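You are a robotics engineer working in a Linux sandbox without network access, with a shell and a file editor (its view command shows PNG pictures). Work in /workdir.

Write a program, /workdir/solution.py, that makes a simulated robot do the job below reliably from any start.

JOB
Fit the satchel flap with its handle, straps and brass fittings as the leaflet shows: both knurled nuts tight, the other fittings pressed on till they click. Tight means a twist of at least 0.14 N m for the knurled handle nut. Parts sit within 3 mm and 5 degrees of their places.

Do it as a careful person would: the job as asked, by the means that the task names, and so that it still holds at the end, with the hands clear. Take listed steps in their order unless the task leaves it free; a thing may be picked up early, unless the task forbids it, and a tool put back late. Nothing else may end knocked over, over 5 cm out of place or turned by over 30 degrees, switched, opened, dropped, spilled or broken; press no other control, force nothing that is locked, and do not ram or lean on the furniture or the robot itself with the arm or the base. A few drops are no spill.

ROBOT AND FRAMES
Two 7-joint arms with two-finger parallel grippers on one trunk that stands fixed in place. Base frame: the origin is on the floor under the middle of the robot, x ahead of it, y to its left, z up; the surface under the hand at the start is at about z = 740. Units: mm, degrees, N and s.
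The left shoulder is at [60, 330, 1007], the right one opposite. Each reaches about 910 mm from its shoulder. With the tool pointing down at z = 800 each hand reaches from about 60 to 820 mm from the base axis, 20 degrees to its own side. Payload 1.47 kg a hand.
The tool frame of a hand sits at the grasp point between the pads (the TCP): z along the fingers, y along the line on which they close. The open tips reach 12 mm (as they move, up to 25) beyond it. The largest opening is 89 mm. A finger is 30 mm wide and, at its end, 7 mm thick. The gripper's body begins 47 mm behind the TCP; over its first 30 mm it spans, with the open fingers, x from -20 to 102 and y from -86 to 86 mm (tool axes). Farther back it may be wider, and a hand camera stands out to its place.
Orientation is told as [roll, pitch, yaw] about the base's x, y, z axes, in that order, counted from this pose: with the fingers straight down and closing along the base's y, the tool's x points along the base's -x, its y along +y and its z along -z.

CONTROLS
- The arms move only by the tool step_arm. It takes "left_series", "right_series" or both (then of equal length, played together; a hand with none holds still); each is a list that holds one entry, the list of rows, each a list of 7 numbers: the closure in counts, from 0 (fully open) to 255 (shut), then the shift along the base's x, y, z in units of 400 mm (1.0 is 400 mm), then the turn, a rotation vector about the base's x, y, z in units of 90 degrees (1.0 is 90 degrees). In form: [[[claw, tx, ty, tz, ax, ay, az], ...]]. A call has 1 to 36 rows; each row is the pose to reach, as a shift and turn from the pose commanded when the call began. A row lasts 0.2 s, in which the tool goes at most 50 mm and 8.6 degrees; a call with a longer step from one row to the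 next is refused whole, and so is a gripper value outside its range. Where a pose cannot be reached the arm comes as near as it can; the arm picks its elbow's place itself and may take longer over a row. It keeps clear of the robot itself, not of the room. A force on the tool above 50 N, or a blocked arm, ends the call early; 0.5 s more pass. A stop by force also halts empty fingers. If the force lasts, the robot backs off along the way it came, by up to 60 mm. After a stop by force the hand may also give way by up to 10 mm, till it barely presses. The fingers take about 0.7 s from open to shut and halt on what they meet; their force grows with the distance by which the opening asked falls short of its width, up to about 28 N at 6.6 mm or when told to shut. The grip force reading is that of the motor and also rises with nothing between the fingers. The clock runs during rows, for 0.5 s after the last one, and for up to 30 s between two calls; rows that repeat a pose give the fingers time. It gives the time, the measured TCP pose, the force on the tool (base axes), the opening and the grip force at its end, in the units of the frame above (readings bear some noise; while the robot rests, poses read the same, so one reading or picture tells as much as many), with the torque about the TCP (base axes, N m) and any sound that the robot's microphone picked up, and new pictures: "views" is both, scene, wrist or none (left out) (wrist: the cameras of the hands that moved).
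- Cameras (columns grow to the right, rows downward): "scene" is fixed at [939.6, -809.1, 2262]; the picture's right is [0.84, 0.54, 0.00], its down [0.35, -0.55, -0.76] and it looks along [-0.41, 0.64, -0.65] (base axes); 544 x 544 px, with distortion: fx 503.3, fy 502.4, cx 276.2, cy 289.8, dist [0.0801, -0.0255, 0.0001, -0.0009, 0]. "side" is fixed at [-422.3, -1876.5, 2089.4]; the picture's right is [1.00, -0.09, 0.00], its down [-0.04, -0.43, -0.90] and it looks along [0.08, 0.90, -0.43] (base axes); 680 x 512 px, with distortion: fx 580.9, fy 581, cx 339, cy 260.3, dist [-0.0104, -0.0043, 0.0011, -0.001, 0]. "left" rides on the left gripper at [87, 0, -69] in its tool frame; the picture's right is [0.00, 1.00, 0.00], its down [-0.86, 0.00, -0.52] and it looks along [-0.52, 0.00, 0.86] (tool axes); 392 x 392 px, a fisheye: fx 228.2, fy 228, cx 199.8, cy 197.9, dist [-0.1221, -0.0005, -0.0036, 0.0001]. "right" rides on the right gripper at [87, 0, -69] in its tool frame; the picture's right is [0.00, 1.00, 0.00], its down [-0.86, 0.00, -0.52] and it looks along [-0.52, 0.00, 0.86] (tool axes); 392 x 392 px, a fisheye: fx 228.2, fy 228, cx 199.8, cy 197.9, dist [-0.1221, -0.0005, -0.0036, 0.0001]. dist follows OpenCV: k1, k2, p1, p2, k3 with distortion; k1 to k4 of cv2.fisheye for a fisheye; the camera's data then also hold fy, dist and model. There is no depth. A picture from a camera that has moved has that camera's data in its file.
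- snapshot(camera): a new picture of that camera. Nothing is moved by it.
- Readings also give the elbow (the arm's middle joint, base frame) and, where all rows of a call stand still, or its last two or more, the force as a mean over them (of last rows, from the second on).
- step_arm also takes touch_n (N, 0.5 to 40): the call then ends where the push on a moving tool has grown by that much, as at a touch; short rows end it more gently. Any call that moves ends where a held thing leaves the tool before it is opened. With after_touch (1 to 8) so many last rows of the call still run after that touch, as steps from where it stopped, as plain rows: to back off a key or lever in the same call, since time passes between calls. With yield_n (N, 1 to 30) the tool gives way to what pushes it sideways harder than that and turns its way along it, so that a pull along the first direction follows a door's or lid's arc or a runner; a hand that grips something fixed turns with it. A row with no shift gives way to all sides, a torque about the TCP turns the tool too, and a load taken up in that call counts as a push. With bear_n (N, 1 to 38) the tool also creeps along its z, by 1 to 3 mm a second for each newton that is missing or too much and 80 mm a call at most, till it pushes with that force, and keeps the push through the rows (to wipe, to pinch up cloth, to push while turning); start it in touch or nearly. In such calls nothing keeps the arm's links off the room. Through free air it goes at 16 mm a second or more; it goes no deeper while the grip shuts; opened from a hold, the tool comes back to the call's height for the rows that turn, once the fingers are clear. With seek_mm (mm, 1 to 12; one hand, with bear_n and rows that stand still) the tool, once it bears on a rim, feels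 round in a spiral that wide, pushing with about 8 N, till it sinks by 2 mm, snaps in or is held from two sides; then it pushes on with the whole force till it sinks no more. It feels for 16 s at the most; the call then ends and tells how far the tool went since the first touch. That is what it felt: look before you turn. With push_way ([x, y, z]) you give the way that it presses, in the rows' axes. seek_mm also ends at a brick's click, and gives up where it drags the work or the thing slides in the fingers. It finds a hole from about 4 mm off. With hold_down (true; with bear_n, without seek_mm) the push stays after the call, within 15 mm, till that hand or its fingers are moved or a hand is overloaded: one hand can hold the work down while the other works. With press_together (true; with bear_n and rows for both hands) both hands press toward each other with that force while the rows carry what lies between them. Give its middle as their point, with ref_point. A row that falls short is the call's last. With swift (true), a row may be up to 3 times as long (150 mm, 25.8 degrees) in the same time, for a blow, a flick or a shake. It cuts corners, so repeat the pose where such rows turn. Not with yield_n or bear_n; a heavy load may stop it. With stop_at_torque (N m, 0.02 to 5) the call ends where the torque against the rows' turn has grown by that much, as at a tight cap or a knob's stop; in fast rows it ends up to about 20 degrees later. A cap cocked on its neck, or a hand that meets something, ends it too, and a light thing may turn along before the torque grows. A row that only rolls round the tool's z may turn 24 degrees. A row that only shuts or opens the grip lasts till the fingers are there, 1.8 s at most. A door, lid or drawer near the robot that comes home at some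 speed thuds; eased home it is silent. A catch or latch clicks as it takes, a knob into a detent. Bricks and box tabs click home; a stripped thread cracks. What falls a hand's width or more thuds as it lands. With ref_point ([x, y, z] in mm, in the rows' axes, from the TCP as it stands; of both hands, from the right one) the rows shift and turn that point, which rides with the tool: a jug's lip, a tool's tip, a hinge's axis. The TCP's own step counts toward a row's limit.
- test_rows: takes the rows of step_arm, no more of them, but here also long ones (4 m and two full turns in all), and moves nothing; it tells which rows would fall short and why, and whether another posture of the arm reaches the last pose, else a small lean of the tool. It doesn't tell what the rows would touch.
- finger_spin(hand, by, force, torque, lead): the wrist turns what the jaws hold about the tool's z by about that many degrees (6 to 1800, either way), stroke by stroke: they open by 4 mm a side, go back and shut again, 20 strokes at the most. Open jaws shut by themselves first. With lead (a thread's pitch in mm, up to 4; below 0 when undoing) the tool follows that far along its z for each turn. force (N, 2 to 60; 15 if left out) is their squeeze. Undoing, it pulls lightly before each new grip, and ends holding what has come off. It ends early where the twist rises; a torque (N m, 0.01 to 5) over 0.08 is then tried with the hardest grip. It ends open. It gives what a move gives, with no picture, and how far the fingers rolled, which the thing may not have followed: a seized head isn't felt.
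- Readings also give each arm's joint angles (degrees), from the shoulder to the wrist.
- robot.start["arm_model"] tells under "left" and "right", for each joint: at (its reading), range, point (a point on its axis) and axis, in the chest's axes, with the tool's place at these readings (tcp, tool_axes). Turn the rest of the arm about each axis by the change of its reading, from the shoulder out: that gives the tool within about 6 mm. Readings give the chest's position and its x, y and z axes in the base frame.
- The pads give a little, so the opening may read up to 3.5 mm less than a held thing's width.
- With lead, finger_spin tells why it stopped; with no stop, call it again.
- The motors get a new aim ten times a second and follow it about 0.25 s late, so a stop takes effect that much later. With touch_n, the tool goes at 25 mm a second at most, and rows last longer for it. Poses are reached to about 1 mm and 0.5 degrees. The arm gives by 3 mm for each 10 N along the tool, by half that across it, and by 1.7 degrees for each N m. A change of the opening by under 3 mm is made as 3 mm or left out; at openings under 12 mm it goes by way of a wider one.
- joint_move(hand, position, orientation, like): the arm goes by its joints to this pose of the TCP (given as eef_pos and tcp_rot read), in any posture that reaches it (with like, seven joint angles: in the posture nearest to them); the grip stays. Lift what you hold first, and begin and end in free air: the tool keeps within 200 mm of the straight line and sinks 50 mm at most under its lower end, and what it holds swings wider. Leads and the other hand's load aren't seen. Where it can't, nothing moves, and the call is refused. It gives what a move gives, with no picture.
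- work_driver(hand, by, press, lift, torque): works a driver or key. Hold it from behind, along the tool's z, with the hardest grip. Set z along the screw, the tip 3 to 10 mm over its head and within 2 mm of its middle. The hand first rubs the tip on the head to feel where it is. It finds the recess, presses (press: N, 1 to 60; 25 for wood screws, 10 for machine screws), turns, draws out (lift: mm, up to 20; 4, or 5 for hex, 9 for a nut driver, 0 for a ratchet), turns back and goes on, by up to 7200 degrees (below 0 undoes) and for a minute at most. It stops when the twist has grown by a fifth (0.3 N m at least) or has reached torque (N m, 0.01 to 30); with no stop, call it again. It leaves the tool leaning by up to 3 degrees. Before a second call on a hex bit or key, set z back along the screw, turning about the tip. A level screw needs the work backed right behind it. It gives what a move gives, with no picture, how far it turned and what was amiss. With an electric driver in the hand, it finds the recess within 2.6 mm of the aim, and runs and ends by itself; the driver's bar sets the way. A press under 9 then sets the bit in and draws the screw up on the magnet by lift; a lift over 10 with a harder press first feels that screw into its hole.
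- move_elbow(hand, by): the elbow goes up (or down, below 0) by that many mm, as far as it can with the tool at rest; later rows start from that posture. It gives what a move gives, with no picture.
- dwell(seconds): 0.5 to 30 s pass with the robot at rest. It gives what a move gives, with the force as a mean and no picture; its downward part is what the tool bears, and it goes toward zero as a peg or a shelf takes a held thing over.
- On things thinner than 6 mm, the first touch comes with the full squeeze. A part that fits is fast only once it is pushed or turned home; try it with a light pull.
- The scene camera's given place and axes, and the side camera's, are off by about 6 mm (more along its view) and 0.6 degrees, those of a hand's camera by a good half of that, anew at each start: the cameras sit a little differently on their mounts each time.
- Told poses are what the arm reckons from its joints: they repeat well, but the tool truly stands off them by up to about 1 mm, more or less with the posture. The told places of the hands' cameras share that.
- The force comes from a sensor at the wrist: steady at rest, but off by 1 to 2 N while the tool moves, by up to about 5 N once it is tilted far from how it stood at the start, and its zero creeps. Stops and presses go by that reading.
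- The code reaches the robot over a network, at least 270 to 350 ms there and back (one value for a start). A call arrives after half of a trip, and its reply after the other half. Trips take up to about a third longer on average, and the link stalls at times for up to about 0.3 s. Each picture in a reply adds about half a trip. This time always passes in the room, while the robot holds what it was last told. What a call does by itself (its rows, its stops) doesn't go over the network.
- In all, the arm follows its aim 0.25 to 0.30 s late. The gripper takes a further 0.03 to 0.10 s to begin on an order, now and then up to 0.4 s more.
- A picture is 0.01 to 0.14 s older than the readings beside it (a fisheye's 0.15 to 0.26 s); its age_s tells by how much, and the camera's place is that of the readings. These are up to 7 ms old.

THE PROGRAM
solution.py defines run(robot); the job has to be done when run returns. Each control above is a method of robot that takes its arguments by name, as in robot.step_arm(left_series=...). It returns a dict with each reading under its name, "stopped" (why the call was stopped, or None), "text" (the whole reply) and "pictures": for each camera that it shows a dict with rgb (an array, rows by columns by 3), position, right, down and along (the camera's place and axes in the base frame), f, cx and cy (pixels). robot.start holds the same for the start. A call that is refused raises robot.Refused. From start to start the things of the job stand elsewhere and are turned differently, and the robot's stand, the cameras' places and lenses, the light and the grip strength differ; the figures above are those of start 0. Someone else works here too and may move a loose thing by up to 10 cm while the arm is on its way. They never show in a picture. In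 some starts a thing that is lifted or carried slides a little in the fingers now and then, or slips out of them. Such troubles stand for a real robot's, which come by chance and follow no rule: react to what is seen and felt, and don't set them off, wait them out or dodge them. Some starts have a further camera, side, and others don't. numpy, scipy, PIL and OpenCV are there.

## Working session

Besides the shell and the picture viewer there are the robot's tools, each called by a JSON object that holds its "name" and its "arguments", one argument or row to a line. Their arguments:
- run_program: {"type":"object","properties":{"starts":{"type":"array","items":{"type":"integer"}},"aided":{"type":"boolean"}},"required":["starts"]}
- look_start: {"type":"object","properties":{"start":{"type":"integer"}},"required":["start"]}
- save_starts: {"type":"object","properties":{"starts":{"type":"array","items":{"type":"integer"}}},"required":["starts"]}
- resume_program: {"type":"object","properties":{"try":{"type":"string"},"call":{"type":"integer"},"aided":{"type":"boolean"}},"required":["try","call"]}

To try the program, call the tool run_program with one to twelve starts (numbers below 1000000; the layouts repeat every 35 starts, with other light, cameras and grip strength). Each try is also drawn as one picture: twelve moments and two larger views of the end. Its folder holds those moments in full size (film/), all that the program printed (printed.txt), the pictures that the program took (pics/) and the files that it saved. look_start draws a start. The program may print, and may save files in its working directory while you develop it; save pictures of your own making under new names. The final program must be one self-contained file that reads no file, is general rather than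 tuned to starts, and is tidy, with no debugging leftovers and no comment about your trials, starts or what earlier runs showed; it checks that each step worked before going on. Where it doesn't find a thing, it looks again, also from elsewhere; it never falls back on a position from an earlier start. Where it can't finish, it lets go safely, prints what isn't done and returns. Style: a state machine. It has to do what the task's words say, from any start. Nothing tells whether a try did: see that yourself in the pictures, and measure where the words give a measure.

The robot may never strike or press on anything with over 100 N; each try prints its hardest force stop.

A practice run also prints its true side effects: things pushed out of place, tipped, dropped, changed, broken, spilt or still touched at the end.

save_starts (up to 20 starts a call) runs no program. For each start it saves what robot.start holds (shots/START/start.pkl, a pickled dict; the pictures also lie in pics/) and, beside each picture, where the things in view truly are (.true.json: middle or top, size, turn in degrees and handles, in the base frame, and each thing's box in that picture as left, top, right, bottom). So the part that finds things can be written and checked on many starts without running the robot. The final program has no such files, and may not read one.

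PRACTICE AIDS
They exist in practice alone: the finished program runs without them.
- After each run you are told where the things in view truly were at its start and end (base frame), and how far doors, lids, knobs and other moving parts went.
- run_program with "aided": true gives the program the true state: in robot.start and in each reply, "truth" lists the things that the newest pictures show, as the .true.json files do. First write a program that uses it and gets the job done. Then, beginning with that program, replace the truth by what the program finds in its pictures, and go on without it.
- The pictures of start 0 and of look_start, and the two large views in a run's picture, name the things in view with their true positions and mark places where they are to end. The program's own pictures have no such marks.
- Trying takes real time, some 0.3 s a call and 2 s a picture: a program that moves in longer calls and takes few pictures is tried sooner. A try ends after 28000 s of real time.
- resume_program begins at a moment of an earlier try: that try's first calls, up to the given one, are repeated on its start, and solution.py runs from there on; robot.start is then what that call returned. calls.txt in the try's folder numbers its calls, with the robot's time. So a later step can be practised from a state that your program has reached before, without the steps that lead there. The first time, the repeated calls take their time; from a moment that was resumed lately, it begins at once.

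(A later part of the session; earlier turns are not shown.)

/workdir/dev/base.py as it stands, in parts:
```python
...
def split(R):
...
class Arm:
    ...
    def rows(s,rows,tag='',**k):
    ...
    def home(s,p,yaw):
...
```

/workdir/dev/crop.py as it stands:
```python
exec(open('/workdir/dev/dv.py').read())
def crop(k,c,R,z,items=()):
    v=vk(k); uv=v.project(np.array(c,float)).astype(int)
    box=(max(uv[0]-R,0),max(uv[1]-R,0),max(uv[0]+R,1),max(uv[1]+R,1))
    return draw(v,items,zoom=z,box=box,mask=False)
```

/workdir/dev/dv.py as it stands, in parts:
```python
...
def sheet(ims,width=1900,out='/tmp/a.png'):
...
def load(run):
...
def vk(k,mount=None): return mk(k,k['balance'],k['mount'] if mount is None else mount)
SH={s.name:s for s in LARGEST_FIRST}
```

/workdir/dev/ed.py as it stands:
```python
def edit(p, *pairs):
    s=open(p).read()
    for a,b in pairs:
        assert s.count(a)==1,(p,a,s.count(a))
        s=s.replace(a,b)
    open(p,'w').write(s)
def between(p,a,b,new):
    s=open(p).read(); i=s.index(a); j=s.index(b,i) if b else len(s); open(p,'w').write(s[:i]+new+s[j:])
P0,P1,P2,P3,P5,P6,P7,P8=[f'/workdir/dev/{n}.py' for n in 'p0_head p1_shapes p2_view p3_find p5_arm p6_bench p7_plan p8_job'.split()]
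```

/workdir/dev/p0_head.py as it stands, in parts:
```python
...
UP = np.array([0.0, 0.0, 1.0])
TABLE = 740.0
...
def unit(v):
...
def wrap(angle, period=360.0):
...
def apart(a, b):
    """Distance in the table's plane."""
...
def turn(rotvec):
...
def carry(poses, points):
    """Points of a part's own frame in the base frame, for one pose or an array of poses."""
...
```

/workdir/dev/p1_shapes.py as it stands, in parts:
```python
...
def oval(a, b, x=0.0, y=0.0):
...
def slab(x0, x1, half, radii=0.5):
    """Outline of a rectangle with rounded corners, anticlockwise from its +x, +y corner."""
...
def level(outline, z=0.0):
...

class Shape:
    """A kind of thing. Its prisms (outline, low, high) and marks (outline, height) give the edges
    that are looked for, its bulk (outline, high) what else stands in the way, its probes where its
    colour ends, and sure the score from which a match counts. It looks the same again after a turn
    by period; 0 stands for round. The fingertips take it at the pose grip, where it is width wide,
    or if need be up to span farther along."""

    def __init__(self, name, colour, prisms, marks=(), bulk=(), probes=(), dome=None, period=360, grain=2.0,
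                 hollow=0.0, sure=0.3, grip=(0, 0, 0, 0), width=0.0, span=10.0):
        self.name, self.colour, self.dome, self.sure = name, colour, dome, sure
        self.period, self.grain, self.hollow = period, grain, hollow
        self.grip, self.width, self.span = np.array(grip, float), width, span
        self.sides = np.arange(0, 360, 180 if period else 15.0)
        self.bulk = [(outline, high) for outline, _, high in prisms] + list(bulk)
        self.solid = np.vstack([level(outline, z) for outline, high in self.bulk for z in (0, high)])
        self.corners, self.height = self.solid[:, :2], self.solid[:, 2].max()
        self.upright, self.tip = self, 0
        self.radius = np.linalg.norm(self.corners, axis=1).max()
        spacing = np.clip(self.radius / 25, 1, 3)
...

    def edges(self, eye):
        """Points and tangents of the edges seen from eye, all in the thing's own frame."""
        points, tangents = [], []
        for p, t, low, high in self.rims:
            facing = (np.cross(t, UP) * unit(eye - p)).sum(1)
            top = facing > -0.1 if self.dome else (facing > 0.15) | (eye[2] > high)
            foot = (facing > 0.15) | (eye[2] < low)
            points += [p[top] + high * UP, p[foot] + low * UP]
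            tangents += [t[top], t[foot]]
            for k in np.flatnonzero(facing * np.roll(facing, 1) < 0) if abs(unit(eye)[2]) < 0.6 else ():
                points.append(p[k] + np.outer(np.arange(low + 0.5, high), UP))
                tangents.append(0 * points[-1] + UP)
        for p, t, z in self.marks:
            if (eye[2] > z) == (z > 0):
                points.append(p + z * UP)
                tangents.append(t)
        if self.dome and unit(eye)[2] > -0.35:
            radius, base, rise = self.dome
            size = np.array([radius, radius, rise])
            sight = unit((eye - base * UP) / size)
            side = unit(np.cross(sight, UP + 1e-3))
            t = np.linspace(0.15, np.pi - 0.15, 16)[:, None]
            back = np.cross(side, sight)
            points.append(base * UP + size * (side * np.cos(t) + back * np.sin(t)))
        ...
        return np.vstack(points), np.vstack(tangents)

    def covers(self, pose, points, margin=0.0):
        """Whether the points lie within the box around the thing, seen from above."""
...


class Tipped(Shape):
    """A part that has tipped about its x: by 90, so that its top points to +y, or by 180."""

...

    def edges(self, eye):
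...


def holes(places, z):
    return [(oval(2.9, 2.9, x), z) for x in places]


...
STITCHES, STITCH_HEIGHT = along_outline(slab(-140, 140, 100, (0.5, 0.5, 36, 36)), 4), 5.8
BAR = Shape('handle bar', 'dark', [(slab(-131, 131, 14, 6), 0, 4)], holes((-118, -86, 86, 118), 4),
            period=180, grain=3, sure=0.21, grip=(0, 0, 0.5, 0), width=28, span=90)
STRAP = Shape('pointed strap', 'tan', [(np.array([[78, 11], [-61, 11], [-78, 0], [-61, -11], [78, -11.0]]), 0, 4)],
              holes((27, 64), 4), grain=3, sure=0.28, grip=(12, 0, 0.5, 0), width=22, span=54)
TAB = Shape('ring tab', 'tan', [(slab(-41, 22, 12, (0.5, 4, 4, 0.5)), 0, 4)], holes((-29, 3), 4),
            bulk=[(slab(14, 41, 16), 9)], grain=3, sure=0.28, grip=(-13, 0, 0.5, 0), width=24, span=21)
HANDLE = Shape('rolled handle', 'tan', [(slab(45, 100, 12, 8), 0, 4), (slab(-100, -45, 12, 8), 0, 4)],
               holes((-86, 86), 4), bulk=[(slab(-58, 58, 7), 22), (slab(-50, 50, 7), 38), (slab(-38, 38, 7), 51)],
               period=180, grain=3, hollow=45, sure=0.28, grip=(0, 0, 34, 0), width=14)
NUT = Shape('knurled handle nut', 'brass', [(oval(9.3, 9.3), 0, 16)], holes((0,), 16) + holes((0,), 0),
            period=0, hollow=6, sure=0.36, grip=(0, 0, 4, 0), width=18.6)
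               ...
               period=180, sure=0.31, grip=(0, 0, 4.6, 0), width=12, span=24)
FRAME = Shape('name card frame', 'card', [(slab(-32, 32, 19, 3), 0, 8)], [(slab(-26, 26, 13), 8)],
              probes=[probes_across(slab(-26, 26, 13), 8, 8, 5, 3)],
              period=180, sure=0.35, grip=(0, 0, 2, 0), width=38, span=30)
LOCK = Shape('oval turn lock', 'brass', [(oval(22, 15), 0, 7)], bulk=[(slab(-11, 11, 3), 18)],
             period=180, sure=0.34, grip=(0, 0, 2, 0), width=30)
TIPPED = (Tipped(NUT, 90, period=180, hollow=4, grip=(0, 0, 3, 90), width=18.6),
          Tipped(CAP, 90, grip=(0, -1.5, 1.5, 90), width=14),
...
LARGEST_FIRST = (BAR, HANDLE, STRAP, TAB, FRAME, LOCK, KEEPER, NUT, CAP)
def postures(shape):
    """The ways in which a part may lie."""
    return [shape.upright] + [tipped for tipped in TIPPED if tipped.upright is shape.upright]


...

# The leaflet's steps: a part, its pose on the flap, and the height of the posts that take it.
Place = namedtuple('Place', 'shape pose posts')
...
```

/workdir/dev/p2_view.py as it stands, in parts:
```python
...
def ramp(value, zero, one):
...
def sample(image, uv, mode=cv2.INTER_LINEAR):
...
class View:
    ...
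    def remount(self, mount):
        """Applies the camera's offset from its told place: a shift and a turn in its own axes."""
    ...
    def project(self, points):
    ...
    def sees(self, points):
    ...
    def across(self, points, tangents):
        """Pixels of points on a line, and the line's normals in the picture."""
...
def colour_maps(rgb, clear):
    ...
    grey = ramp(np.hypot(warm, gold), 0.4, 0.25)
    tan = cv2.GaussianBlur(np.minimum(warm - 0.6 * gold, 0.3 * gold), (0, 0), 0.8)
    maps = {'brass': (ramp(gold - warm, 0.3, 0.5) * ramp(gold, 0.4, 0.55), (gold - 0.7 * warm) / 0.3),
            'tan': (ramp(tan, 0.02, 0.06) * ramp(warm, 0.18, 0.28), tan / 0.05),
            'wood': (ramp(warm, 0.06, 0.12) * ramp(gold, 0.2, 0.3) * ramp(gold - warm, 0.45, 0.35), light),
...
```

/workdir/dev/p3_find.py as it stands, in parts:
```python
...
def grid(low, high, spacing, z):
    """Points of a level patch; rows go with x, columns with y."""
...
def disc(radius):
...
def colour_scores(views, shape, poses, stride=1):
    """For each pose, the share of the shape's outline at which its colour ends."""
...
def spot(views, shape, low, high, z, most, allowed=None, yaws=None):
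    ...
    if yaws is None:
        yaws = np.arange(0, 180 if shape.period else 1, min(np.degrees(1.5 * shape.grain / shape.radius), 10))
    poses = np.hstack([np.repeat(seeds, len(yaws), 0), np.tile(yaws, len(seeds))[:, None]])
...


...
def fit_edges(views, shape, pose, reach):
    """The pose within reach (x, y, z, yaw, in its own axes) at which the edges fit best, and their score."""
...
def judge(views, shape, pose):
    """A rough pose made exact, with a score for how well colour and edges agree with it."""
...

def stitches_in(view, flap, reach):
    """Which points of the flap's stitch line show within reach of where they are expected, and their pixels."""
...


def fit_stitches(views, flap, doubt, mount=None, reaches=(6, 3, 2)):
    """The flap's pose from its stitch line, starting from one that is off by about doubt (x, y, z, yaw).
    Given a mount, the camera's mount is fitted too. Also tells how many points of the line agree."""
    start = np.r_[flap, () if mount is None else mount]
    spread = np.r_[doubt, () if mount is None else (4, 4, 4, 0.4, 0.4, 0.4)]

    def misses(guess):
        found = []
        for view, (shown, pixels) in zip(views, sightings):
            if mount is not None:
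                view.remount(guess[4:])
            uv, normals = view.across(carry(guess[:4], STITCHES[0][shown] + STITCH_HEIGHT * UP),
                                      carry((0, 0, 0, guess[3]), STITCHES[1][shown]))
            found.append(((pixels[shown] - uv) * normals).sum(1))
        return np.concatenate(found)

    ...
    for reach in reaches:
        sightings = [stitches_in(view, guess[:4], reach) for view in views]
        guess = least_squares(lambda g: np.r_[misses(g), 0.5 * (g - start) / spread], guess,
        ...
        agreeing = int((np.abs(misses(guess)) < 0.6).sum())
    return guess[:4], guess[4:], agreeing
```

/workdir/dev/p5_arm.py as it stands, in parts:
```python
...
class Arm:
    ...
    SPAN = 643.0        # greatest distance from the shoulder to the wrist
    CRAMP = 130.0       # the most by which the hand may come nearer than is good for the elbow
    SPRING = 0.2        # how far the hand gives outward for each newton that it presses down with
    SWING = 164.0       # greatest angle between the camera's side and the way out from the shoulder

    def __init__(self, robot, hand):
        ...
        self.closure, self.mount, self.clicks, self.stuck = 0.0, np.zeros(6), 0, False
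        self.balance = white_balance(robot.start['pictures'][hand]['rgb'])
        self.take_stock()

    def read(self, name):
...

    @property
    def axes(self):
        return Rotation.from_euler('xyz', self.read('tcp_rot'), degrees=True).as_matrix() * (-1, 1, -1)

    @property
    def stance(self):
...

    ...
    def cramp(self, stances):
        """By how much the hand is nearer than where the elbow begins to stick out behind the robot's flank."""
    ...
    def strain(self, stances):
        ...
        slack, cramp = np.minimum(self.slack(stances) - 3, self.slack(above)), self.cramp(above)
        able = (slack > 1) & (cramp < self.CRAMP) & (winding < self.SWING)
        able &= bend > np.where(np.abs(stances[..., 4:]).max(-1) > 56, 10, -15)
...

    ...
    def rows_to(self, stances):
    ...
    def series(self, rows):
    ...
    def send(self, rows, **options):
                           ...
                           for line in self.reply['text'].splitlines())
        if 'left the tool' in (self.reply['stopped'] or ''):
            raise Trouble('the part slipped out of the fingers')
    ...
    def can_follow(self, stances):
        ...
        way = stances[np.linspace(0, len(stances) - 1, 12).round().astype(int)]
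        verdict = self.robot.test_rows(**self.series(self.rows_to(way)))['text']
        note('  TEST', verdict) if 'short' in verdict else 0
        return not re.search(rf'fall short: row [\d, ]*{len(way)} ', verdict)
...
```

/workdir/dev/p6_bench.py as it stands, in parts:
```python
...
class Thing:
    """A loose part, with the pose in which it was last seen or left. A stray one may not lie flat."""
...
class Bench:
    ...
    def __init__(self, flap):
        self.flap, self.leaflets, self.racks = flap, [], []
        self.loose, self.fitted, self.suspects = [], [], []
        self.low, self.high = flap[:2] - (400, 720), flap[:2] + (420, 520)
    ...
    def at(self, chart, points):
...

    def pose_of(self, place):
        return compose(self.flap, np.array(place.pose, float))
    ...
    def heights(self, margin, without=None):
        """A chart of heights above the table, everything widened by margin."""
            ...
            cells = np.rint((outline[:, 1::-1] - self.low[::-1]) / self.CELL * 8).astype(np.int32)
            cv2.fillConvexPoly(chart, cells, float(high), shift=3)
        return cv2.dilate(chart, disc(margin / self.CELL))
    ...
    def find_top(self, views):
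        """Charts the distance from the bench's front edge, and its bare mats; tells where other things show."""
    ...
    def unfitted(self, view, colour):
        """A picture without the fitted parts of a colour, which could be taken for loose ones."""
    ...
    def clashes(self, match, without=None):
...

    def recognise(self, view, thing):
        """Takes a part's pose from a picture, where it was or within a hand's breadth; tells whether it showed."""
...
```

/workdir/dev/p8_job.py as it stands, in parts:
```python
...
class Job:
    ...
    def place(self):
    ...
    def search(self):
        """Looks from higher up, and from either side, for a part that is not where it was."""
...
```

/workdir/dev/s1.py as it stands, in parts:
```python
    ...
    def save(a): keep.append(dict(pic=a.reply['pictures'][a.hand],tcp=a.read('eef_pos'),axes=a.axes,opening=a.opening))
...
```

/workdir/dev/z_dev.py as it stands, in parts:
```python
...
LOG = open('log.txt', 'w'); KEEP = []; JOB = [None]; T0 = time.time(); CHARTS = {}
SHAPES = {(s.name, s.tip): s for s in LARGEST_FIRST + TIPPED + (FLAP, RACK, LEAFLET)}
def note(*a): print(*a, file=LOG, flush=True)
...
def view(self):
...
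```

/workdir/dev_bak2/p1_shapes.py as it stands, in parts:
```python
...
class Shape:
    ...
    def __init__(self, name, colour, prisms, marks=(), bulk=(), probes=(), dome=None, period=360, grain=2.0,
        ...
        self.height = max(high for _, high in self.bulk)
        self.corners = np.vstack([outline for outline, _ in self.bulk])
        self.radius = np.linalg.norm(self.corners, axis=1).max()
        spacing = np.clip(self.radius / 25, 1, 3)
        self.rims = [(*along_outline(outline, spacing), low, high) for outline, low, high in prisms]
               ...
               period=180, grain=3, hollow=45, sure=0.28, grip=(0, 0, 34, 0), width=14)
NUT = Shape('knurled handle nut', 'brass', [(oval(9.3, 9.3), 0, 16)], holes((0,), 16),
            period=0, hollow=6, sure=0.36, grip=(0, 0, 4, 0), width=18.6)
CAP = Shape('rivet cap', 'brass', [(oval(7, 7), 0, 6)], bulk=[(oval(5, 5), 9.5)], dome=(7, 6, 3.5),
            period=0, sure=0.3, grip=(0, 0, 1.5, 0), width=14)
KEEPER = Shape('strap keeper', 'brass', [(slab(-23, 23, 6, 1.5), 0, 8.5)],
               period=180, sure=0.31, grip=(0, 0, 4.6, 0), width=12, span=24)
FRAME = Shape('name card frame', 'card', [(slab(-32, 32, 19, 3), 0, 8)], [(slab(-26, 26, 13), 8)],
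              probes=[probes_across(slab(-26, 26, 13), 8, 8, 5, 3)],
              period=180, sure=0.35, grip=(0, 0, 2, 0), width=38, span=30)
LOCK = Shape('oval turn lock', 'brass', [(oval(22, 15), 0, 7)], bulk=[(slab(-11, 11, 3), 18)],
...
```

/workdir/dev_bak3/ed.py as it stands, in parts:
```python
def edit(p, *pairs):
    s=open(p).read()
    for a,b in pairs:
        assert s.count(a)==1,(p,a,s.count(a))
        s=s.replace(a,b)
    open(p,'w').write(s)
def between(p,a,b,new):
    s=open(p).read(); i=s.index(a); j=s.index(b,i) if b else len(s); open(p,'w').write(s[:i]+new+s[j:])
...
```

```bash
cd /workdir; cat > dev/stats.py <<'E'
import sys,glob,re,collections
import numpy as np
R=collections.defaultdict(list)
for pat in sys.argv[1:]:
  for d in sorted(glob.glob(f'/workdir/runs/{pat}*')):
    cur=None; pitch=0
    for l in open(d+'/log.txt'):
        nums=lambda s:[float(x) for x in re.findall(r'-?\d+\.?\d*(?:e-?\d+)?',s)]
        if l.startswith('  move'): pitch=nums(l)[2]; gz=nums(l.split('[')[1])[2]
        if l.startswith('held'):
            n=l.split('[')[0].split()[-1]; v=nums(l); cur=dict(x=v[0],y=v[1],yaw=v[3],s=v[4],seek='',click='',f=0); R[n+(f'{gz:.0f}p{pitch:.0f}' if n=='cap' else '')].append(cur)
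        if cur is None: continue
        if l.startswith('lower'): cur['low']=nums(l)[2]
        if l.startswith('seek'): v=nums(l); cur['seek']=f's({v[0]:.0f},{v[1]:.0f},{v[2]:.0f})'
        if l.startswith('  bear') and not cur['click']: cur['f']=max(cur['f'],nums(l)[0])
        if l.startswith('press') and not cur['click']: cur['click']=f"@{cur['f']:.0f}" if 'True' in l else 'X'
for n,L in sorted(R.items()):
    print(n,len(L),'x %.1f/%.1f y %.1f yaw %.1f s %.2f-%.2f'%(np.median([abs(c['x']) for c in L]),max(abs(c['x']) for c in L),max(abs(c['y']) for c in L),max(abs(c['yaw']) for c in L),min(c['s'] for c in L),np.median([c['s'] for c in L])),
          ' '.join(f"{c['low']:.1f}{c['seek']}{c['click']}" for c in L if 'low' in c))
E
python3 dev/stats.py 028_start0 028_start1 029_start2 033_start5 033_start7 033_start11 033_start18
```

```text
bar 13 x 0.2/1.5 y 0.7 yaw 0.4 s 0.29-0.40 0.1 -0.1 0.1 -1.8 0.6 0.4 0.3
cap749p0 25 x 0.4/2.4 y 1.6 yaw 0.0 s 0.37-0.47 5.1s(0,-0,0)@14 5.9s(-2,1,1)@14 5.2s(-0,-0,-0)@1 5.1s(-0,0,-0)@1 1.3@14 1.5@14 4.2@14 4.1@14 4.6@14 6.0s(-1,0,-0)@1 6.6s(-4,1,-1)X 2.5X 6.0s(1,-0,-1)X 5.0 5.0 4.9@14 4.2@7 4.7@14 4.6@14 6.3s(-1,0,1)@21 5.2s(-2,1,-0)@1 5.4s(-0,0,-0)@1 4.7@14 1.2@14 4.4@14
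cap749p15 3 x 0.6/1.0 y 0.1 yaw 0.0 s 0.39-0.46 4.5@14 1.4@14 0.9@14
cap749p20 2 x 0.6/0.7 y 0.2 yaw 0.0 s 0.46-0.48 4.6@14 1.2@14
cap753p15 14 x 0.9/1.8 y 0.8 yaw 0.0 s 0.43-0.47 1.4@14 1.4@14 1.4@14 1.3@14 1.4@14 1.1@14 5.4@14 4.8@14 1.4@14 4.3@14 4.7@14 4.0@14 1.3@14 1.1@14
frame 5 x 0.1/0.2 y 0.4 yaw 0.2 s 0.53-0.61 1.1@14 1.3@14 1.4@14 3.6s(0,-0,0)@1 1.1@14
handle 7 x 0.2/0.8 y 0.5 yaw 0.3 s 0.42-0.46 0.1 0.1 -0.1 -0.1 0.0 -0.1 0.0
keeper 12 x 0.3/0.8 y 0.4 yaw 1.2 s 0.48-0.55 4.5s(0,2,-0)@1 1.2@21 1.3@21 3.7s(1,5,1)@21 1.1@21 1.5@21 3.7s(-0,5,1)@22 3.6s(1,1,4) 1.1@22 4.0s(2,4,1)@21 1.1@21 3.8s(1,3,-0)@1
lock 5 x 0.4/0.9 y 0.6 yaw 2.9 s 0.52-0.53 3.9s(1,-2,1)@21 3.9s(-0,0,1)@21 2.9s(-1,0,1)@21 4.5s(-1,-3,1)@22 3.4s(-4,-3,1)@21
nut 15 x 0.8/4.5 y 0.7 yaw 0.0 s 0.41-0.71 6.9 4.9 4.5 4.4 4.7 4.5 4.8 4.7 4.6 15.5s(2,5,9) 4.4 6.5 4.6 4.6 4.7
strap 14 x 0.5/0.9 y 0.4 yaw 0.5 s 0.54-0.59 0.6 -0.1 -0.1 0.4 0.1 -0.4 -0.2 -0.2 10.6s(-1,-0,-1) 0.2 0.3 -0.3 9.6s(-0,-0,1) 9.1s(-0,1,0)
tab 14 x 0.7/1.8 y 0.4 yaw 0.7 s 0.46-0.53 16.2s(-1,1,-0) 16.1s(-2,-2,-0) -0.2 -0.1 -0.3 15.5s(0,0,-0) 15.3s(0,0,-0) 15.9s(-1,1,-0) 15.4s(0,-1,-0) -0.1 -0.2 16.2s(-1,-3,0) 16.0s(-2,3,-1) 0.1
```

```bash
cd /workdir; cat > /tmp/n2.py <<'E'
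exec(open('/workdir/dev/crop.py').read())
K=load('033_start9'); ims=[]
for i in (20,21,23):
    v=vk(K[i]); 
    for z in (745,747):
        p=np.array([381,259,z,96.]); f,e=fit_edges([v],TAB,p,(5,3,0,4)); print(i,z,f.round(1),round(e,2),colour_scores([v],TAB,f[None]).round(2))
    m=v.colours['tan']; ims.append(np.dstack([np.clip(m[...,0]*255,0,255)]*3).astype(np.uint8)); ims.append(np.dstack([np.clip(m[...,1]*25+128,0,255)]*3).astype(np.uint8))
    tone=np.log(cv2.GaussianBlur(v.rgb,(0,0),1.5)+6)
    for nm,c in (('tab',(383,245,749)),('flap',(410,255,745))):
        t=v.at(tone,np.array([c],float))[0]; print('   ',nm,'warm %.2f gold %.2f'%(t[0]-t[1],t[1]-t[2]),np.exp(t).round())
print(K[0]['balance'])
sheet(ims[:4],1600)
E
python3 /tmp/n2.py
```

```text
20 745 [382.2 260.1 745.   96.3] 0.48 [0.73]
20 747 [384.3 260.5 747.   96.2] 0.48 [0.73]
    tab warm 0.30 gold 0.31 [122.  90.  66.]
    flap warm 0.41 gold 0.08 [86. 57. 53.]
21 745 [381.4 258.7 745.   95.8] 0.57 [0.17]
21 747 [381.5 258.1 747.   96. ] 0.57 [0.18]
    tab warm 0.38 gold 0.56 [103.  70.  40.]
    flap warm 0.63 gold 0.18 [67. 35. 30.]
23 745 [381.5 258.1 745.   96. ] 0.54 [0.1]
23 747 [381.7 257.  747.   96. ] 0.56 [0.1]
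    tab warm 0.39 gold 0.58 [103.  70.  39.]
    flap warm 0.60 gold 0.27 [68. 37. 28.]
[0.9  0.99 1.13]
```

View /tmp/a.png

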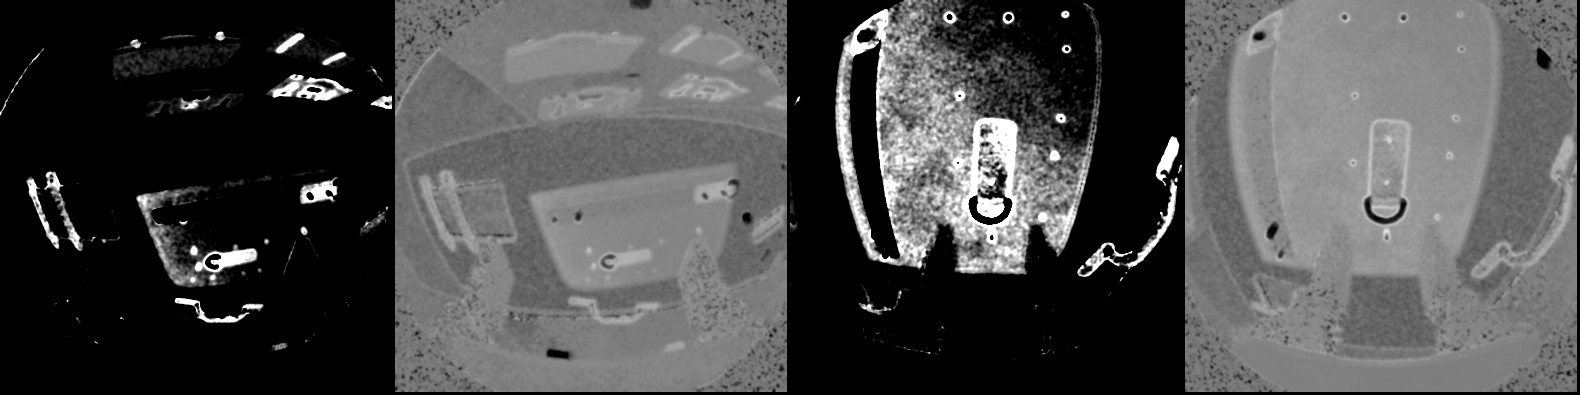

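```bash
cd /workdir; cat > /tmp/n3.py <<'E'
exec(open('/workdir/dev/crop.py').read())
import os
out=[]
runs=[os.path.basename(d) for d in sorted(glob.glob('/workdir/runs/0[23]*')) if os.path.exists(d+'/views.pkl')]
seen=set()
for run in runs[::-1]:
    st=run.split('_')[1]
    if st in seen: continue
    try: K=load(run)
    except Exception as e: continue
    if len(K)<14: continue
    seen.add(st)
    for k in K[:70]:
        if not k.get('truth') or k['flap'] is None or not k['mount'].any(): continue
        v=vk(k); tone=np.log(cv2.GaussianBlur(v.rgb,(0,0),1.0)+6); med=np.log(np.median(v.rgb[v.clear>0].mean(1))+6)
        def add(nm,p):
            p=np.array(p,float)
            if v.sees(p[None])[0] and unit(v.eye-p)[2]>0.6 and np.linalg.norm(v.eye-p)<420:
                t=v.at(tone,p[None])[0]; out.append((nm,st,t[0]-t[1],t[1]-t[2],t.mean()-med,np.linalg.norm(v.eye-p)))
        for q in ((55,28),(-55,28),(50,-45),(-50,-45),(125,0),(-125,0)): add('flap',carry(k['flap'],np.r_[q,5.]))
        for t in k['truth']:
            if t['tilt']: continue
            c=np.array(t['centre']); z=t['foot_top_z'][0]
            if t['name']=='ring tab': add('tan',carry(np.r_[c[:2],z,t['yaw']],np.array([-13,0,4.])))
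            if t['name']=='pointed strap':
                for x in (-35,12): add('tan',carry(np.r_[c[:2],z,t['yaw']+90],np.array([x,0,4.])))
            if t['name']=='rolled handle':
                for x in (-72,72): add('foot',carry(np.r_[c[:2],z+2,t['yaw']],np.array([x,0,4.])))
                add('tube',np.r_[c[:2],z+50])
            if t['name']=='strap keeper' : add('brass',np.r_[c[:2],z+8.5])
            if t['name']=='knurled handle nut' : add('brass',np.r_[c[:2]+6*unit(v.eye-c)[:2],z+15])
            if t['name']=='handle bar' : add('bar',carry(np.r_[c[:2],z,t['yaw']],np.array([25,0,4.])))
            if t['name'] in('tab rest','strap rest'):
                L_,W=t['size'][:2]
                for a in (-1,1):
                    for b in (-1,1): add('wood',carry(np.r_[c[:2],740,t['yaw']],np.array([a*(L_/2-5),b*(W/2-6),14.])))
pickle.dump(out,open('/tmp/col.pkl','wb')); print(seen,len(out))
im=np.full((800,1500,3),255,np.uint8); C={'flap':(200,0,0),'tan':(230,120,0),'foot':(255,0,255),'tube':(120,0,160),'brass':(170,170,0),'bar':(0,0,0),'wood':(0,160,0)}
for x0 in (0,750):
  for g in np.arange(0,1.4,.2): cv2.line(im,(x0,int(750-g*500)),(x0+740,int(750-g*500)),(220,220,220)); cv2.line(im,(x0+int(50+g*600),0),(x0+int(50+g*600),800),(220,220,220))
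for nm,st,w,g,l,d in out: cv2.circle(im,(int(50+w*600)+750*(d>250),int(750-g*500)),2,C[nm],-1)
Image.fromarray(im).save('/tmp/a.png')
E
python3 /tmp/n3.py
```

```text
{'start1', 'start18', 'start0', 'start7', 'start4', 'start2', 'start11', 'start5', 'start9'} 2806
```

View /tmp/a.png

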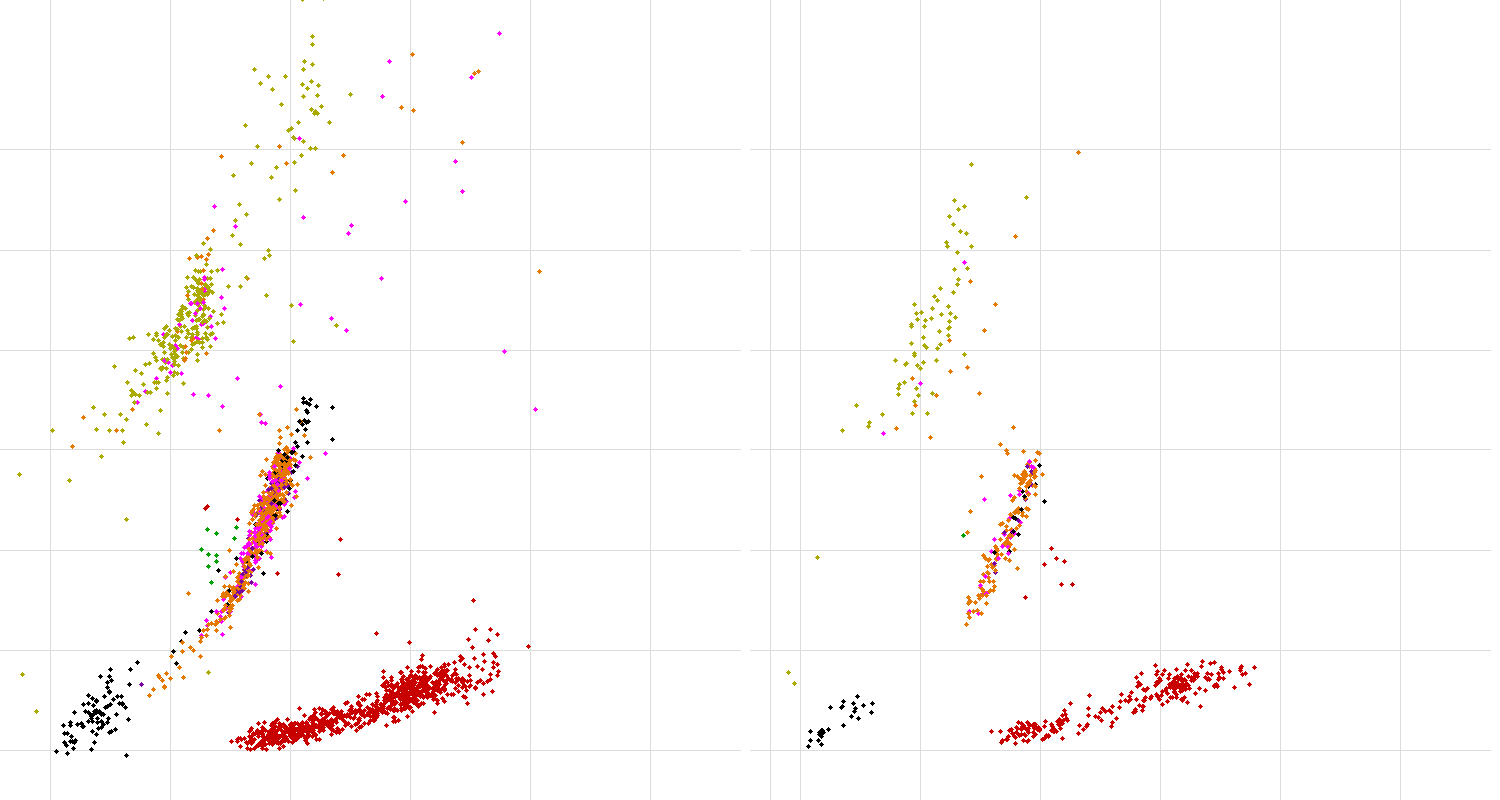

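```bash
cd /workdir; cat > /tmp/n4.py <<'E'
exec(open('/workdir/dev/crop.py').read())
K=load('032_start4'); ims=[]
for i in (11,12,13,14):
    k=K[i]; v=vk(k); t=[t for t in k['truth'] if t['name']=='rolled handle'][0]
    if i==11: print(t)
    pose=np.r_[t['centre'][:2],740,t['yaw']]
    g=grid((-115,-45),(115,45),0.25,8.); im=np.ascontiguousarray(np.clip(v.at(v.rgb,carry(pose,g))*1.5,0,255).astype(np.uint8).transpose(1,0,2)[::-1])
    for x in range(-100,101,20):
        for y in range(-40,41,10): cv2.circle(im,((x+115)*4,(45-y)*4),1,(255,255,255) if x and y else (0,255,255),-1)
    ims.append(im)
sheet(ims,1860)
E
python3 /tmp/n4.py
```

```text
{'name': 'rolled handle', 'centre': [463.0, 441.0, 749.0], 'size': [200.0, 24.0, 54.0], 'yaw': -160.0, 'tilt': 97, 'foot_top_z': [734.0, 765.0]}
```

View /tmp/a.png

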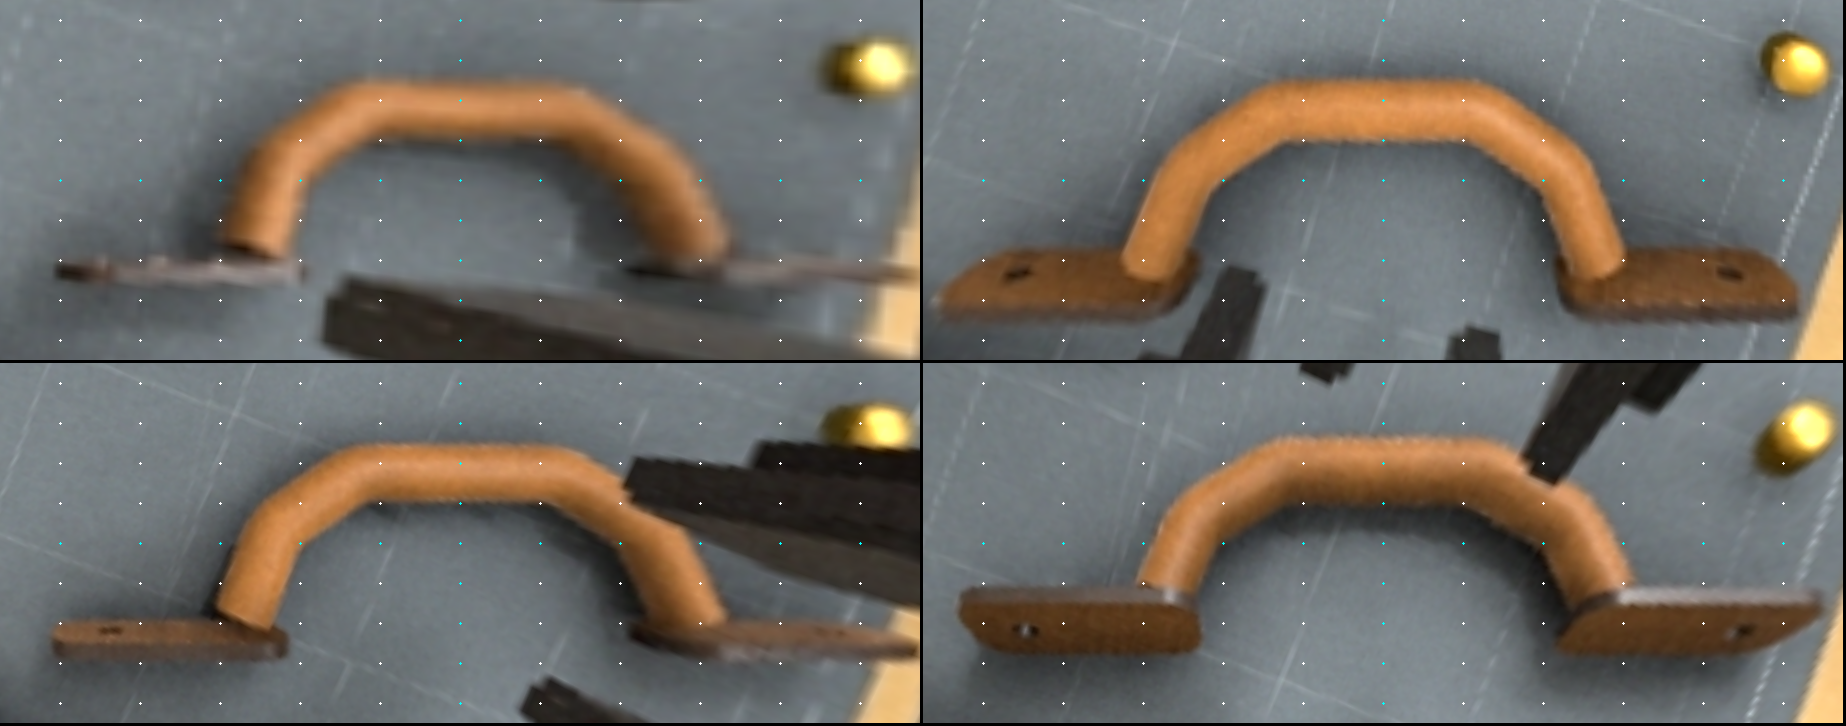

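```bash
cd /workdir; cat > /tmp/e1.py <<'E'
exec(open('/workdir/dev/ed.py').read())
# ---- shapes
between(P1,'class Shape:','        self.sides =','''class Shape:
    """A kind of thing. Its prisms (outline, low, high) and marks (outline, height) give the edges
    that are looked for, its bulk (outline, high) what else stands in the way, its probes where its
    colour ends, its lumps (convex bodies) its silhouette, and sure the score from which a match counts.
    It looks the same again after a turn by period; 0 stands for round. The fingertips take it at
    the pose grip, where it is width wide, or if need be up to span farther along."""

    def __init__(self, name, colour, prisms, marks=(), bulk=(), probes=(), lumps=(), dome=None, period=360, grain=2.0,
                 hollow=0.0, sure=0.3, grip=(0, 0, 0, 0), width=0.0, span=10.0, upright=None, tip=0):
        self.name, self.colour, self.lumps, self.dome, self.sure = name, colour, lumps, dome, sure
        self.period, self.grain, self.hollow = period, grain, hollow
        self.grip, self.width, self.span = np.array(grip, float), width, span
        self.upright, self.tip = upright or self, tip
''')
edit(P1,("""        self.solid = np.vstack([level(outline, z) for outline, high in self.bulk for z in (0, high)])
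        self.corners, self.height = self.solid[:, :2], self.solid[:, 2].max()
        self.upright, self.tip = self, 0
""","""        self.corners = np.vstack([outline for outline, _ in self.bulk])
        self.height = max(high for _, high in self.bulk)
"""))
between(P1,'    def edges(self, eye):','    def covers','''    def edges(self, eye):
        """Points and tangents of the edges seen from eye, all in the thing's own frame."""
        points, tangents = [], []
        for p, t, low, high in self.rims:
            facing = (np.cross(t, UP) * unit(eye - p)).sum(1)
            top, foot = facing > (-0.1 if self.dome else -1), facing > 0.15
            points += [p[top] + high * UP, p[foot] + low * UP]
            tangents += [t[top], t[foot]]
        for p, t, z in self.marks:
            points.append(p + z * UP)
            tangents.append(t)
        if self.dome:
            radius, base, rise = self.dome
            size = np.array([radius, radius, rise])
            sight = unit((eye - base * UP) / size)
            side = unit(np.cross(sight, UP + 1e-3))
            t = np.linspace(0.15, np.pi - 0.15, 16)[:, None]
            back = np.cross(side, sight)
            points.append(base * UP + size * (side * np.cos(t) + back * np.sin(t)))
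            tangents.append(unit(size * (back * np.cos(t) - side * np.sin(t))))
        return np.vstack(points), np.vstack(tangents)

''')
between(P1,'class Tipped(Shape):','def holes(','''def lump(*layers):
    return np.vstack([level(outline, z) for outline, *heights in layers for z in heights])


def tipped(upright, tip, **traits):
    """A part that has tipped about its x: by 90, so that its top points to +y, or by 180."""
    lumps = [points @ turn((tip, 0, 0)) for points in upright.lumps]
    solid = np.vstack(lumps)
    origin = np.r_[(solid.min(0) + solid.max(0))[:2] / 2, solid[:, 2].min()]
    outline = (solid - origin)[ConvexHull(solid[:, :2]).vertices, :2]
    return Shape(upright.name, upright.colour, [(outline, 0, np.ptp(solid[:, 2]))],
                 lumps=[points - origin for points in lumps], upright=upright, tip=tip, **traits)


''')
between(P1,"NUT = Shape(","FRAME = Shape(","""NUT = Shape('knurled handle nut', 'brass', [(oval(9.3, 9.3), 0, 16)], holes((0,), 16),
            lumps=[lump((oval(9.3, 9.3), 0, 16))], period=0, hollow=6, sure=0.36, grip=(0, 0, 4, 0), width=18.6)
CAP = Shape('rivet cap', 'brass', [(oval(7, 7), 0, 6)], bulk=[(oval(5, 5), 9.5)], dome=(7, 6, 3.5),
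            lumps=[lump((oval(7, 7), 0, 6), (oval(5.6, 5.6), 8), (oval(2.8, 2.8), 9.2), (oval(0.5, 0.5), 9.5))],
            period=0, sure=0.3, grip=(0, 0, 1.5, 0), width=14)
KEEPER = Shape('strap keeper', 'brass', [(slab(-23, 23, 6, 1.5), 0, 8.5)],
               lumps=[lump((slab(x0, x1, 6), z, 8.5)) for x0, x1, z in ((-23, -12, 0), (-23, 23, 4.7), (12, 23, 0))],
               period=180, sure=0.31, grip=(0, 0, 4.6, 0), width=12, span=24)
""")
between(P1,"TIPPED = (","LARGEST_FIRST","""ARCH = np.array([[-61, -19], [-47, -19], [-39, -2], [-20, 11], [20, 11], [39, -2], [47, -19], [61, -19],
                 [51, 6], [24, 25], [-24, 25], [-51, 6.0]])
TIPPED = (tipped(NUT, 90, period=180, grip=(0, 0, 3, 90), width=18.6),
          tipped(CAP, 90, grip=(0, -1.5, 1.5, 90), width=14),
          tipped(CAP, 180, period=0, grip=(0, 0, 2, 0), width=14),
          tipped(KEEPER, 90, grip=(0, 0, 1.5, 90), width=46),
          tipped(KEEPER, 180, period=180, grip=(0, 0, 1.5, 90), width=46),
          Shape(HANDLE.name, 'tan', [(ARCH, 8, 8)], bulk=[(slab(-100, 100, 4) - (0, 23), 24), (ARCH, 18)],
                grain=3, hollow=20, sure=0.28, grip=(0, 18, 2, 0), width=14, upright=HANDLE, tip=90))
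""")
edit(P1,("[tipped for tipped in TIPPED if tipped.upright is shape.upright]","[other for other in TIPPED if other.upright is shape.upright]"))
between(P1,"# The leaflet's steps",None,"""# The leaflet's steps: a part, its pose on the flap, and the gap below which it has gone onto its posts.
Place = namedtuple('Place', 'shape pose entry')
PLACES = ([Place(BAR, (0, 70, 5, 0), 13), Place(TAB, (115, 70, 9, 0), 9.5), Place(TAB, (-115, 70, 9, 180), 9.5),
           Place(HANDLE, (0, 70, 13, 0), 8)]
          + [Place(NUT, (x, 70, 17, 0), 7.5) for x in (86, -86)]
          + [Place(STRAP, (x, -59, 5, 90), 7) for x in (85, -85)]
          + [Place(CAP, (x, 70, 13, 0), 5.5) for x in (118, -118)]
          + [Place(CAP, (x, y, 9, 0), 5.5) for x in (85, -85) for y in (5, -32)]
          + [Place(KEEPER, (x, -72, 5, 0), 2.5) for x in (85, -85)]
          + [Place(FRAME, (0, -5, 5, 0), 2.5), Place(LOCK, (0, -72, 5, 0), 2.5)])
""")
# ---- colours
edit(P2,("""    tan = cv2.GaussianBlur(np.minimum(warm - 0.6 * gold, 0.3 * gold), (0, 0), 0.8)
""","""    redder_than_wood = warm - np.minimum(0.17 + 0.32 * gold, 0.85 * gold)
    tan = np.min([redder_than_wood, 0.5 * gold - 0.25 * warm, 0.4 * (warm - 0.12)], 0)
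    tan = cv2.GaussianBlur(tan, (0, 0), 0.8)
"""),("(ramp(tan, 0.02, 0.06) * ramp(warm, 0.18, 0.28), tan / 0.05)","(ramp(tan, -0.015, 0.015), tan / 0.05)"))
# ---- finding
edit(P3,("yaws = np.arange(0, 180 if shape.period else 1, min(np.degrees(1.5 * shape.grain / shape.radius), 10))",
"""last = 360 if shape.tip else 180 if shape.period else 1
        yaws = np.arange(0, last, min(np.degrees(1.5 * shape.grain / shape.radius), 10))"""),
("""def stitches_in(""",'''def silhouette_scores(view, shape, poses):
    """For poses near each other, of one yaw: how many more brass pixels than others the part would cover."""
    zoom, centre = 3, poses.mean(0)
    origin, half = view.project(centre[:3]), int(zoom * 2 * (shape.radius + 16))
    pixels = origin + grid((-half, -half), (half + 1, half + 1), 1, 0)[..., 1::-1] / zoom
    brass = sample(view.clear * (2 * view.colours['yellow'][..., 0] - 1), pixels)
    silhouette = np.zeros_like(brass)
    for points in shape.lumps:
        outline = (view.project(carry(centre, points)) - origin) * zoom + half
        cv2.fillConvexPoly(silhouette, cv2.convexHull(outline.round().astype(np.int32)), zoom ** -2)
    return sample(cv2.filter2D(brass, -1, silhouette), (view.project(poses[:, :3]) - origin) * zoom + half)


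def fit_posture(views, shape, point):
    """The shape and pose, near a point of a mat, that best explain a brass part's silhouettes."""
    spots, options = grid(point - 12, point + 12, 0.3, TABLE).reshape(-1, 3), []
    for posture in postures(shape):
        for yaw in np.arange(0, posture.period or 1, 5.0):
            poses = np.column_stack([spots, np.full(len(spots), yaw)])
            scores = sum(silhouette_scores(view, posture, poses) for view in views)
            options.append((scores.max(), posture, poses[scores.argmax()]))
    note('  postures', [(s.tip, round(max(o[0] for o in options if o[1] is s))) for s in postures(shape)])
    return max(options, key=lambda option: option[0])[1:]


def stitches_in('''),
("""    \"\"\"The flap's pose from its stitch line, starting from one that is off by about doubt (x, y, z, yaw).
    Given a mount, the camera's mount is fitted too. Also tells how many points of the line agree.\"\"\"
    start = np.r_[flap, () if mount is None else mount]
""","""    \"\"\"The flap's pose from its stitch line, starting from one that is off by about doubt (x, y, yaw).
    Given a mount, the camera's mount is fitted too. Also tells how many points of the line agree.\"\"\"
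    start = np.r_[flap[:2], flap[3], () if mount is None else mount]
"""),
("""                view.remount(guess[4:])
            uv, normals = view.across(carry(guess[:4], STITCHES[0][shown] + STITCH_HEIGHT * UP),
                                      carry((0, 0, 0, guess[3]), STITCHES[1][shown]))
""","""                view.remount(guess[3:])
            uv, normals = view.across(carry(pose_in(guess), STITCHES[0][shown] + STITCH_HEIGHT * UP),
                                      carry((0, 0, 0, guess[2]), STITCHES[1][shown]))
"""),
("""    def misses(guess):
""","""    def pose_in(guess):
        return np.r_[guess[:2], TABLE, guess[2]]

    def misses(guess):
"""),
("stitches_in(view, guess[:4], reach)","stitches_in(view, pose_in(guess), reach)"),
("return guess[:4], guess[4:], agreeing","return pose_in(guess), guess[3:], agreeing"))
edit(P2,("""            'tan': (""","""            'yellow': (ramp(gold, 0.15, 0.5), gold),
            'tan': ("""))
# ---- arm
edit(P5,("    CRAMP = 130.0       # the most by which the hand may come nearer than is good for the elbow\n",""),
("""        self.balance = white""","""        self.most_cramp = 80.0      # how much nearer the hand may come than is good for the elbow
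        self.balance = white"""),
("cramp < self.CRAMP","cramp < self.most_cramp"),
("""        if 'left the tool' in""","""        if 'something outside' in (self.reply['stopped'] or ''):
            self.most_cramp, self.stuck = max(min(self.most_cramp, self.cramp(self.stance)) - 30, 10), True
        if 'left the tool' in"""),
("""        verdict = self.robot.test_rows(**self.series(self.rows_to(way)))['text']
""","""        rows = self.rows_to(way)
        for before, rotvec in zip(rows[:, 3:], rows[1:, 3:]):
            rotvec -= 360 * unit(rotvec) * (np.linalg.norm(rotvec - before) > 180)
        verdict = self.robot.test_rows(**self.series(rows))['text']
"""))
# ---- bench
edit(P6,("self.loose, self.fitted, self.suspects = [], [], []","self.loose, self.fitted, self.suspects, self.homes = [], [], [], []"),
("self.flap, self.leaflets, self.racks = flap, [], []","self.flap, self.leaflets = flap, []"),
("""    def pose_of(self, place):""","""    @property
    def racks(self):
        return [np.r_[home.pose[:2], TABLE, home.pose[3]] for home in self.homes if home.pose[2] > TABLE + 10]

    def pose_of(self, place):"""),
("cv2.fillConvexPoly(chart, cells, float(high), shift=3)","cv2.fillPoly(chart, [cells], float(high), shift=3)"))
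between(P6,"    def recognise(",None,'''    def candidates(self, views, shape, low, high, most):
        """Matches in all the postures that need a model of their own; a tipped brass part passes for an upright one."""
        return [match for posture in postures(shape)[:1 if shape.lumps else None]
                for match in self.search(views, posture, low, high, most)]

    def recognise(self, view, thing):
        """Takes a part's pose from a picture, where it was or within a hand's breadth; tells whether it showed."""
        before, shape = thing.pose, thing.shape.upright if thing.shape.lumps else thing.shape
        score, pose = judge([self.unfitted(view, shape.colour)], shape, before)
        found = [Thing(shape, pose, score)] * int(score > shape.sure)
        if score < shape.sure + 0.2 or thing.stray:
            found += self.candidates([view], shape, before - 140, before + 140, 10)
        found = [match for match in found if not self.clashes(match, thing)]
        note('  seen', [(match.shape.tip, match.pose.round().tolist(), round(match.score, 2)) for match in found[:5]] if len(found) > 1 else '')
        if found:
            match = max(found, key=functools.partial(self.credit, [view]))
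            thing.shape, thing.pose, period = match.shape, match.pose, match.shape.period
            thing.pose[3] = before[3] + (wrap(match.pose[3] - before[3], period) if period else 0)
            thing.stray |= thing.pose[2] == TABLE + self.ON_FLAP
        return bool(found)

    def find_parts(self, views, places):
        """Lists the parts for these places afresh, and charts what else lies about."""
        strange, self.loose = self.find_top(views), []
        for shape in LARGEST_FIRST:
            wanted = sum(place.shape is shape for place in places)
            found = self.candidates(views, shape, self.low + 60, self.high - 60, 3 + 5 * wanted) if wanted else []
            for match in sorted(found, key=functools.partial(self.credit, views), reverse=True):
                if wanted and not self.clashes(match):
                    match.stray = min((apart(match.pose, home.pose) for home in self.homes), default=0) > 8
                    self.loose.append(match)
                    wanted -= 1
        self.homes = self.homes or [Thing(thing.shape, thing.pose) for thing in self.loose]
        self.clutter = np.zeros_like(self.clutter)
        strange &= (self.heights(16) == 0) & (self.slopes < 0)
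        self.clutter = np.float32(cv2.morphologyEx(np.uint8(strange), cv2.MORPH_OPEN, disc(3)))
''')
E
python3 /tmp/e1.py; sed -i "s/return np.mean(0)//" dev/p3_find.py; cat > /tmp/n5.py <<'E'
exec(open('/workdir/dev/crop.py').read())
note=lambda *a: print(*a,end=' ')
K=load('032_start4')
for ids in ((2,3,4),(7,8,9),(17,18,19),(0,),(5,),(15,)):
    k=K[ids[0]]; sh=SH[k['thing'][0]]; t=min([t for t in k['truth'] if t['name']==sh.name],key=lambda t:apart(t['centre'],k['thing'][1]))
    t0=time.time(); s,p=fit_posture([vk(K[i]) for i in ids],sh,np.array(t['centre'])); print(sh.name,t['tilt'],t['yaw'],'->',s.tip,p-np.r_[t['centre'][:2],0,0],round(time.time()-t0,1))
E
python3 /tmp/n5.py
```

```text
  postures [(0, 1465), (90, 1613)] knurled handle nut 90 -38.0 -> 90 [  0.9  -0.3 740.  140. ] 1.1
  postures [(0, 334), (90, 579), (180, 504)] rivet cap 86 59.0 -> 90 [  0.6  -0.6 740.  245. ] 1.6
  postures [(0, 1270), (90, 1741), (180, 1108)] strap keeper 90 140.0 -> 90 [  0.3  -0.  740.  140. ] 7.6
  postures [(0, 535), (90, 512)] knurled handle nut 0 -35.0 -> 0 [ -1.2  -0.3 740.    0. ] 0.3
  postures [(0, 217), (90, 207), (180, 216)] rivet cap 0 21.0 -> 0 [ -0.3  -0.3 740.    0. ] 0.5
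  postures [(0, 903), (90, 821), (180, 832)] strap keeper 0 89.0 -> 0 [ -0.9  -1.2 740.   90. ] 2.3
```

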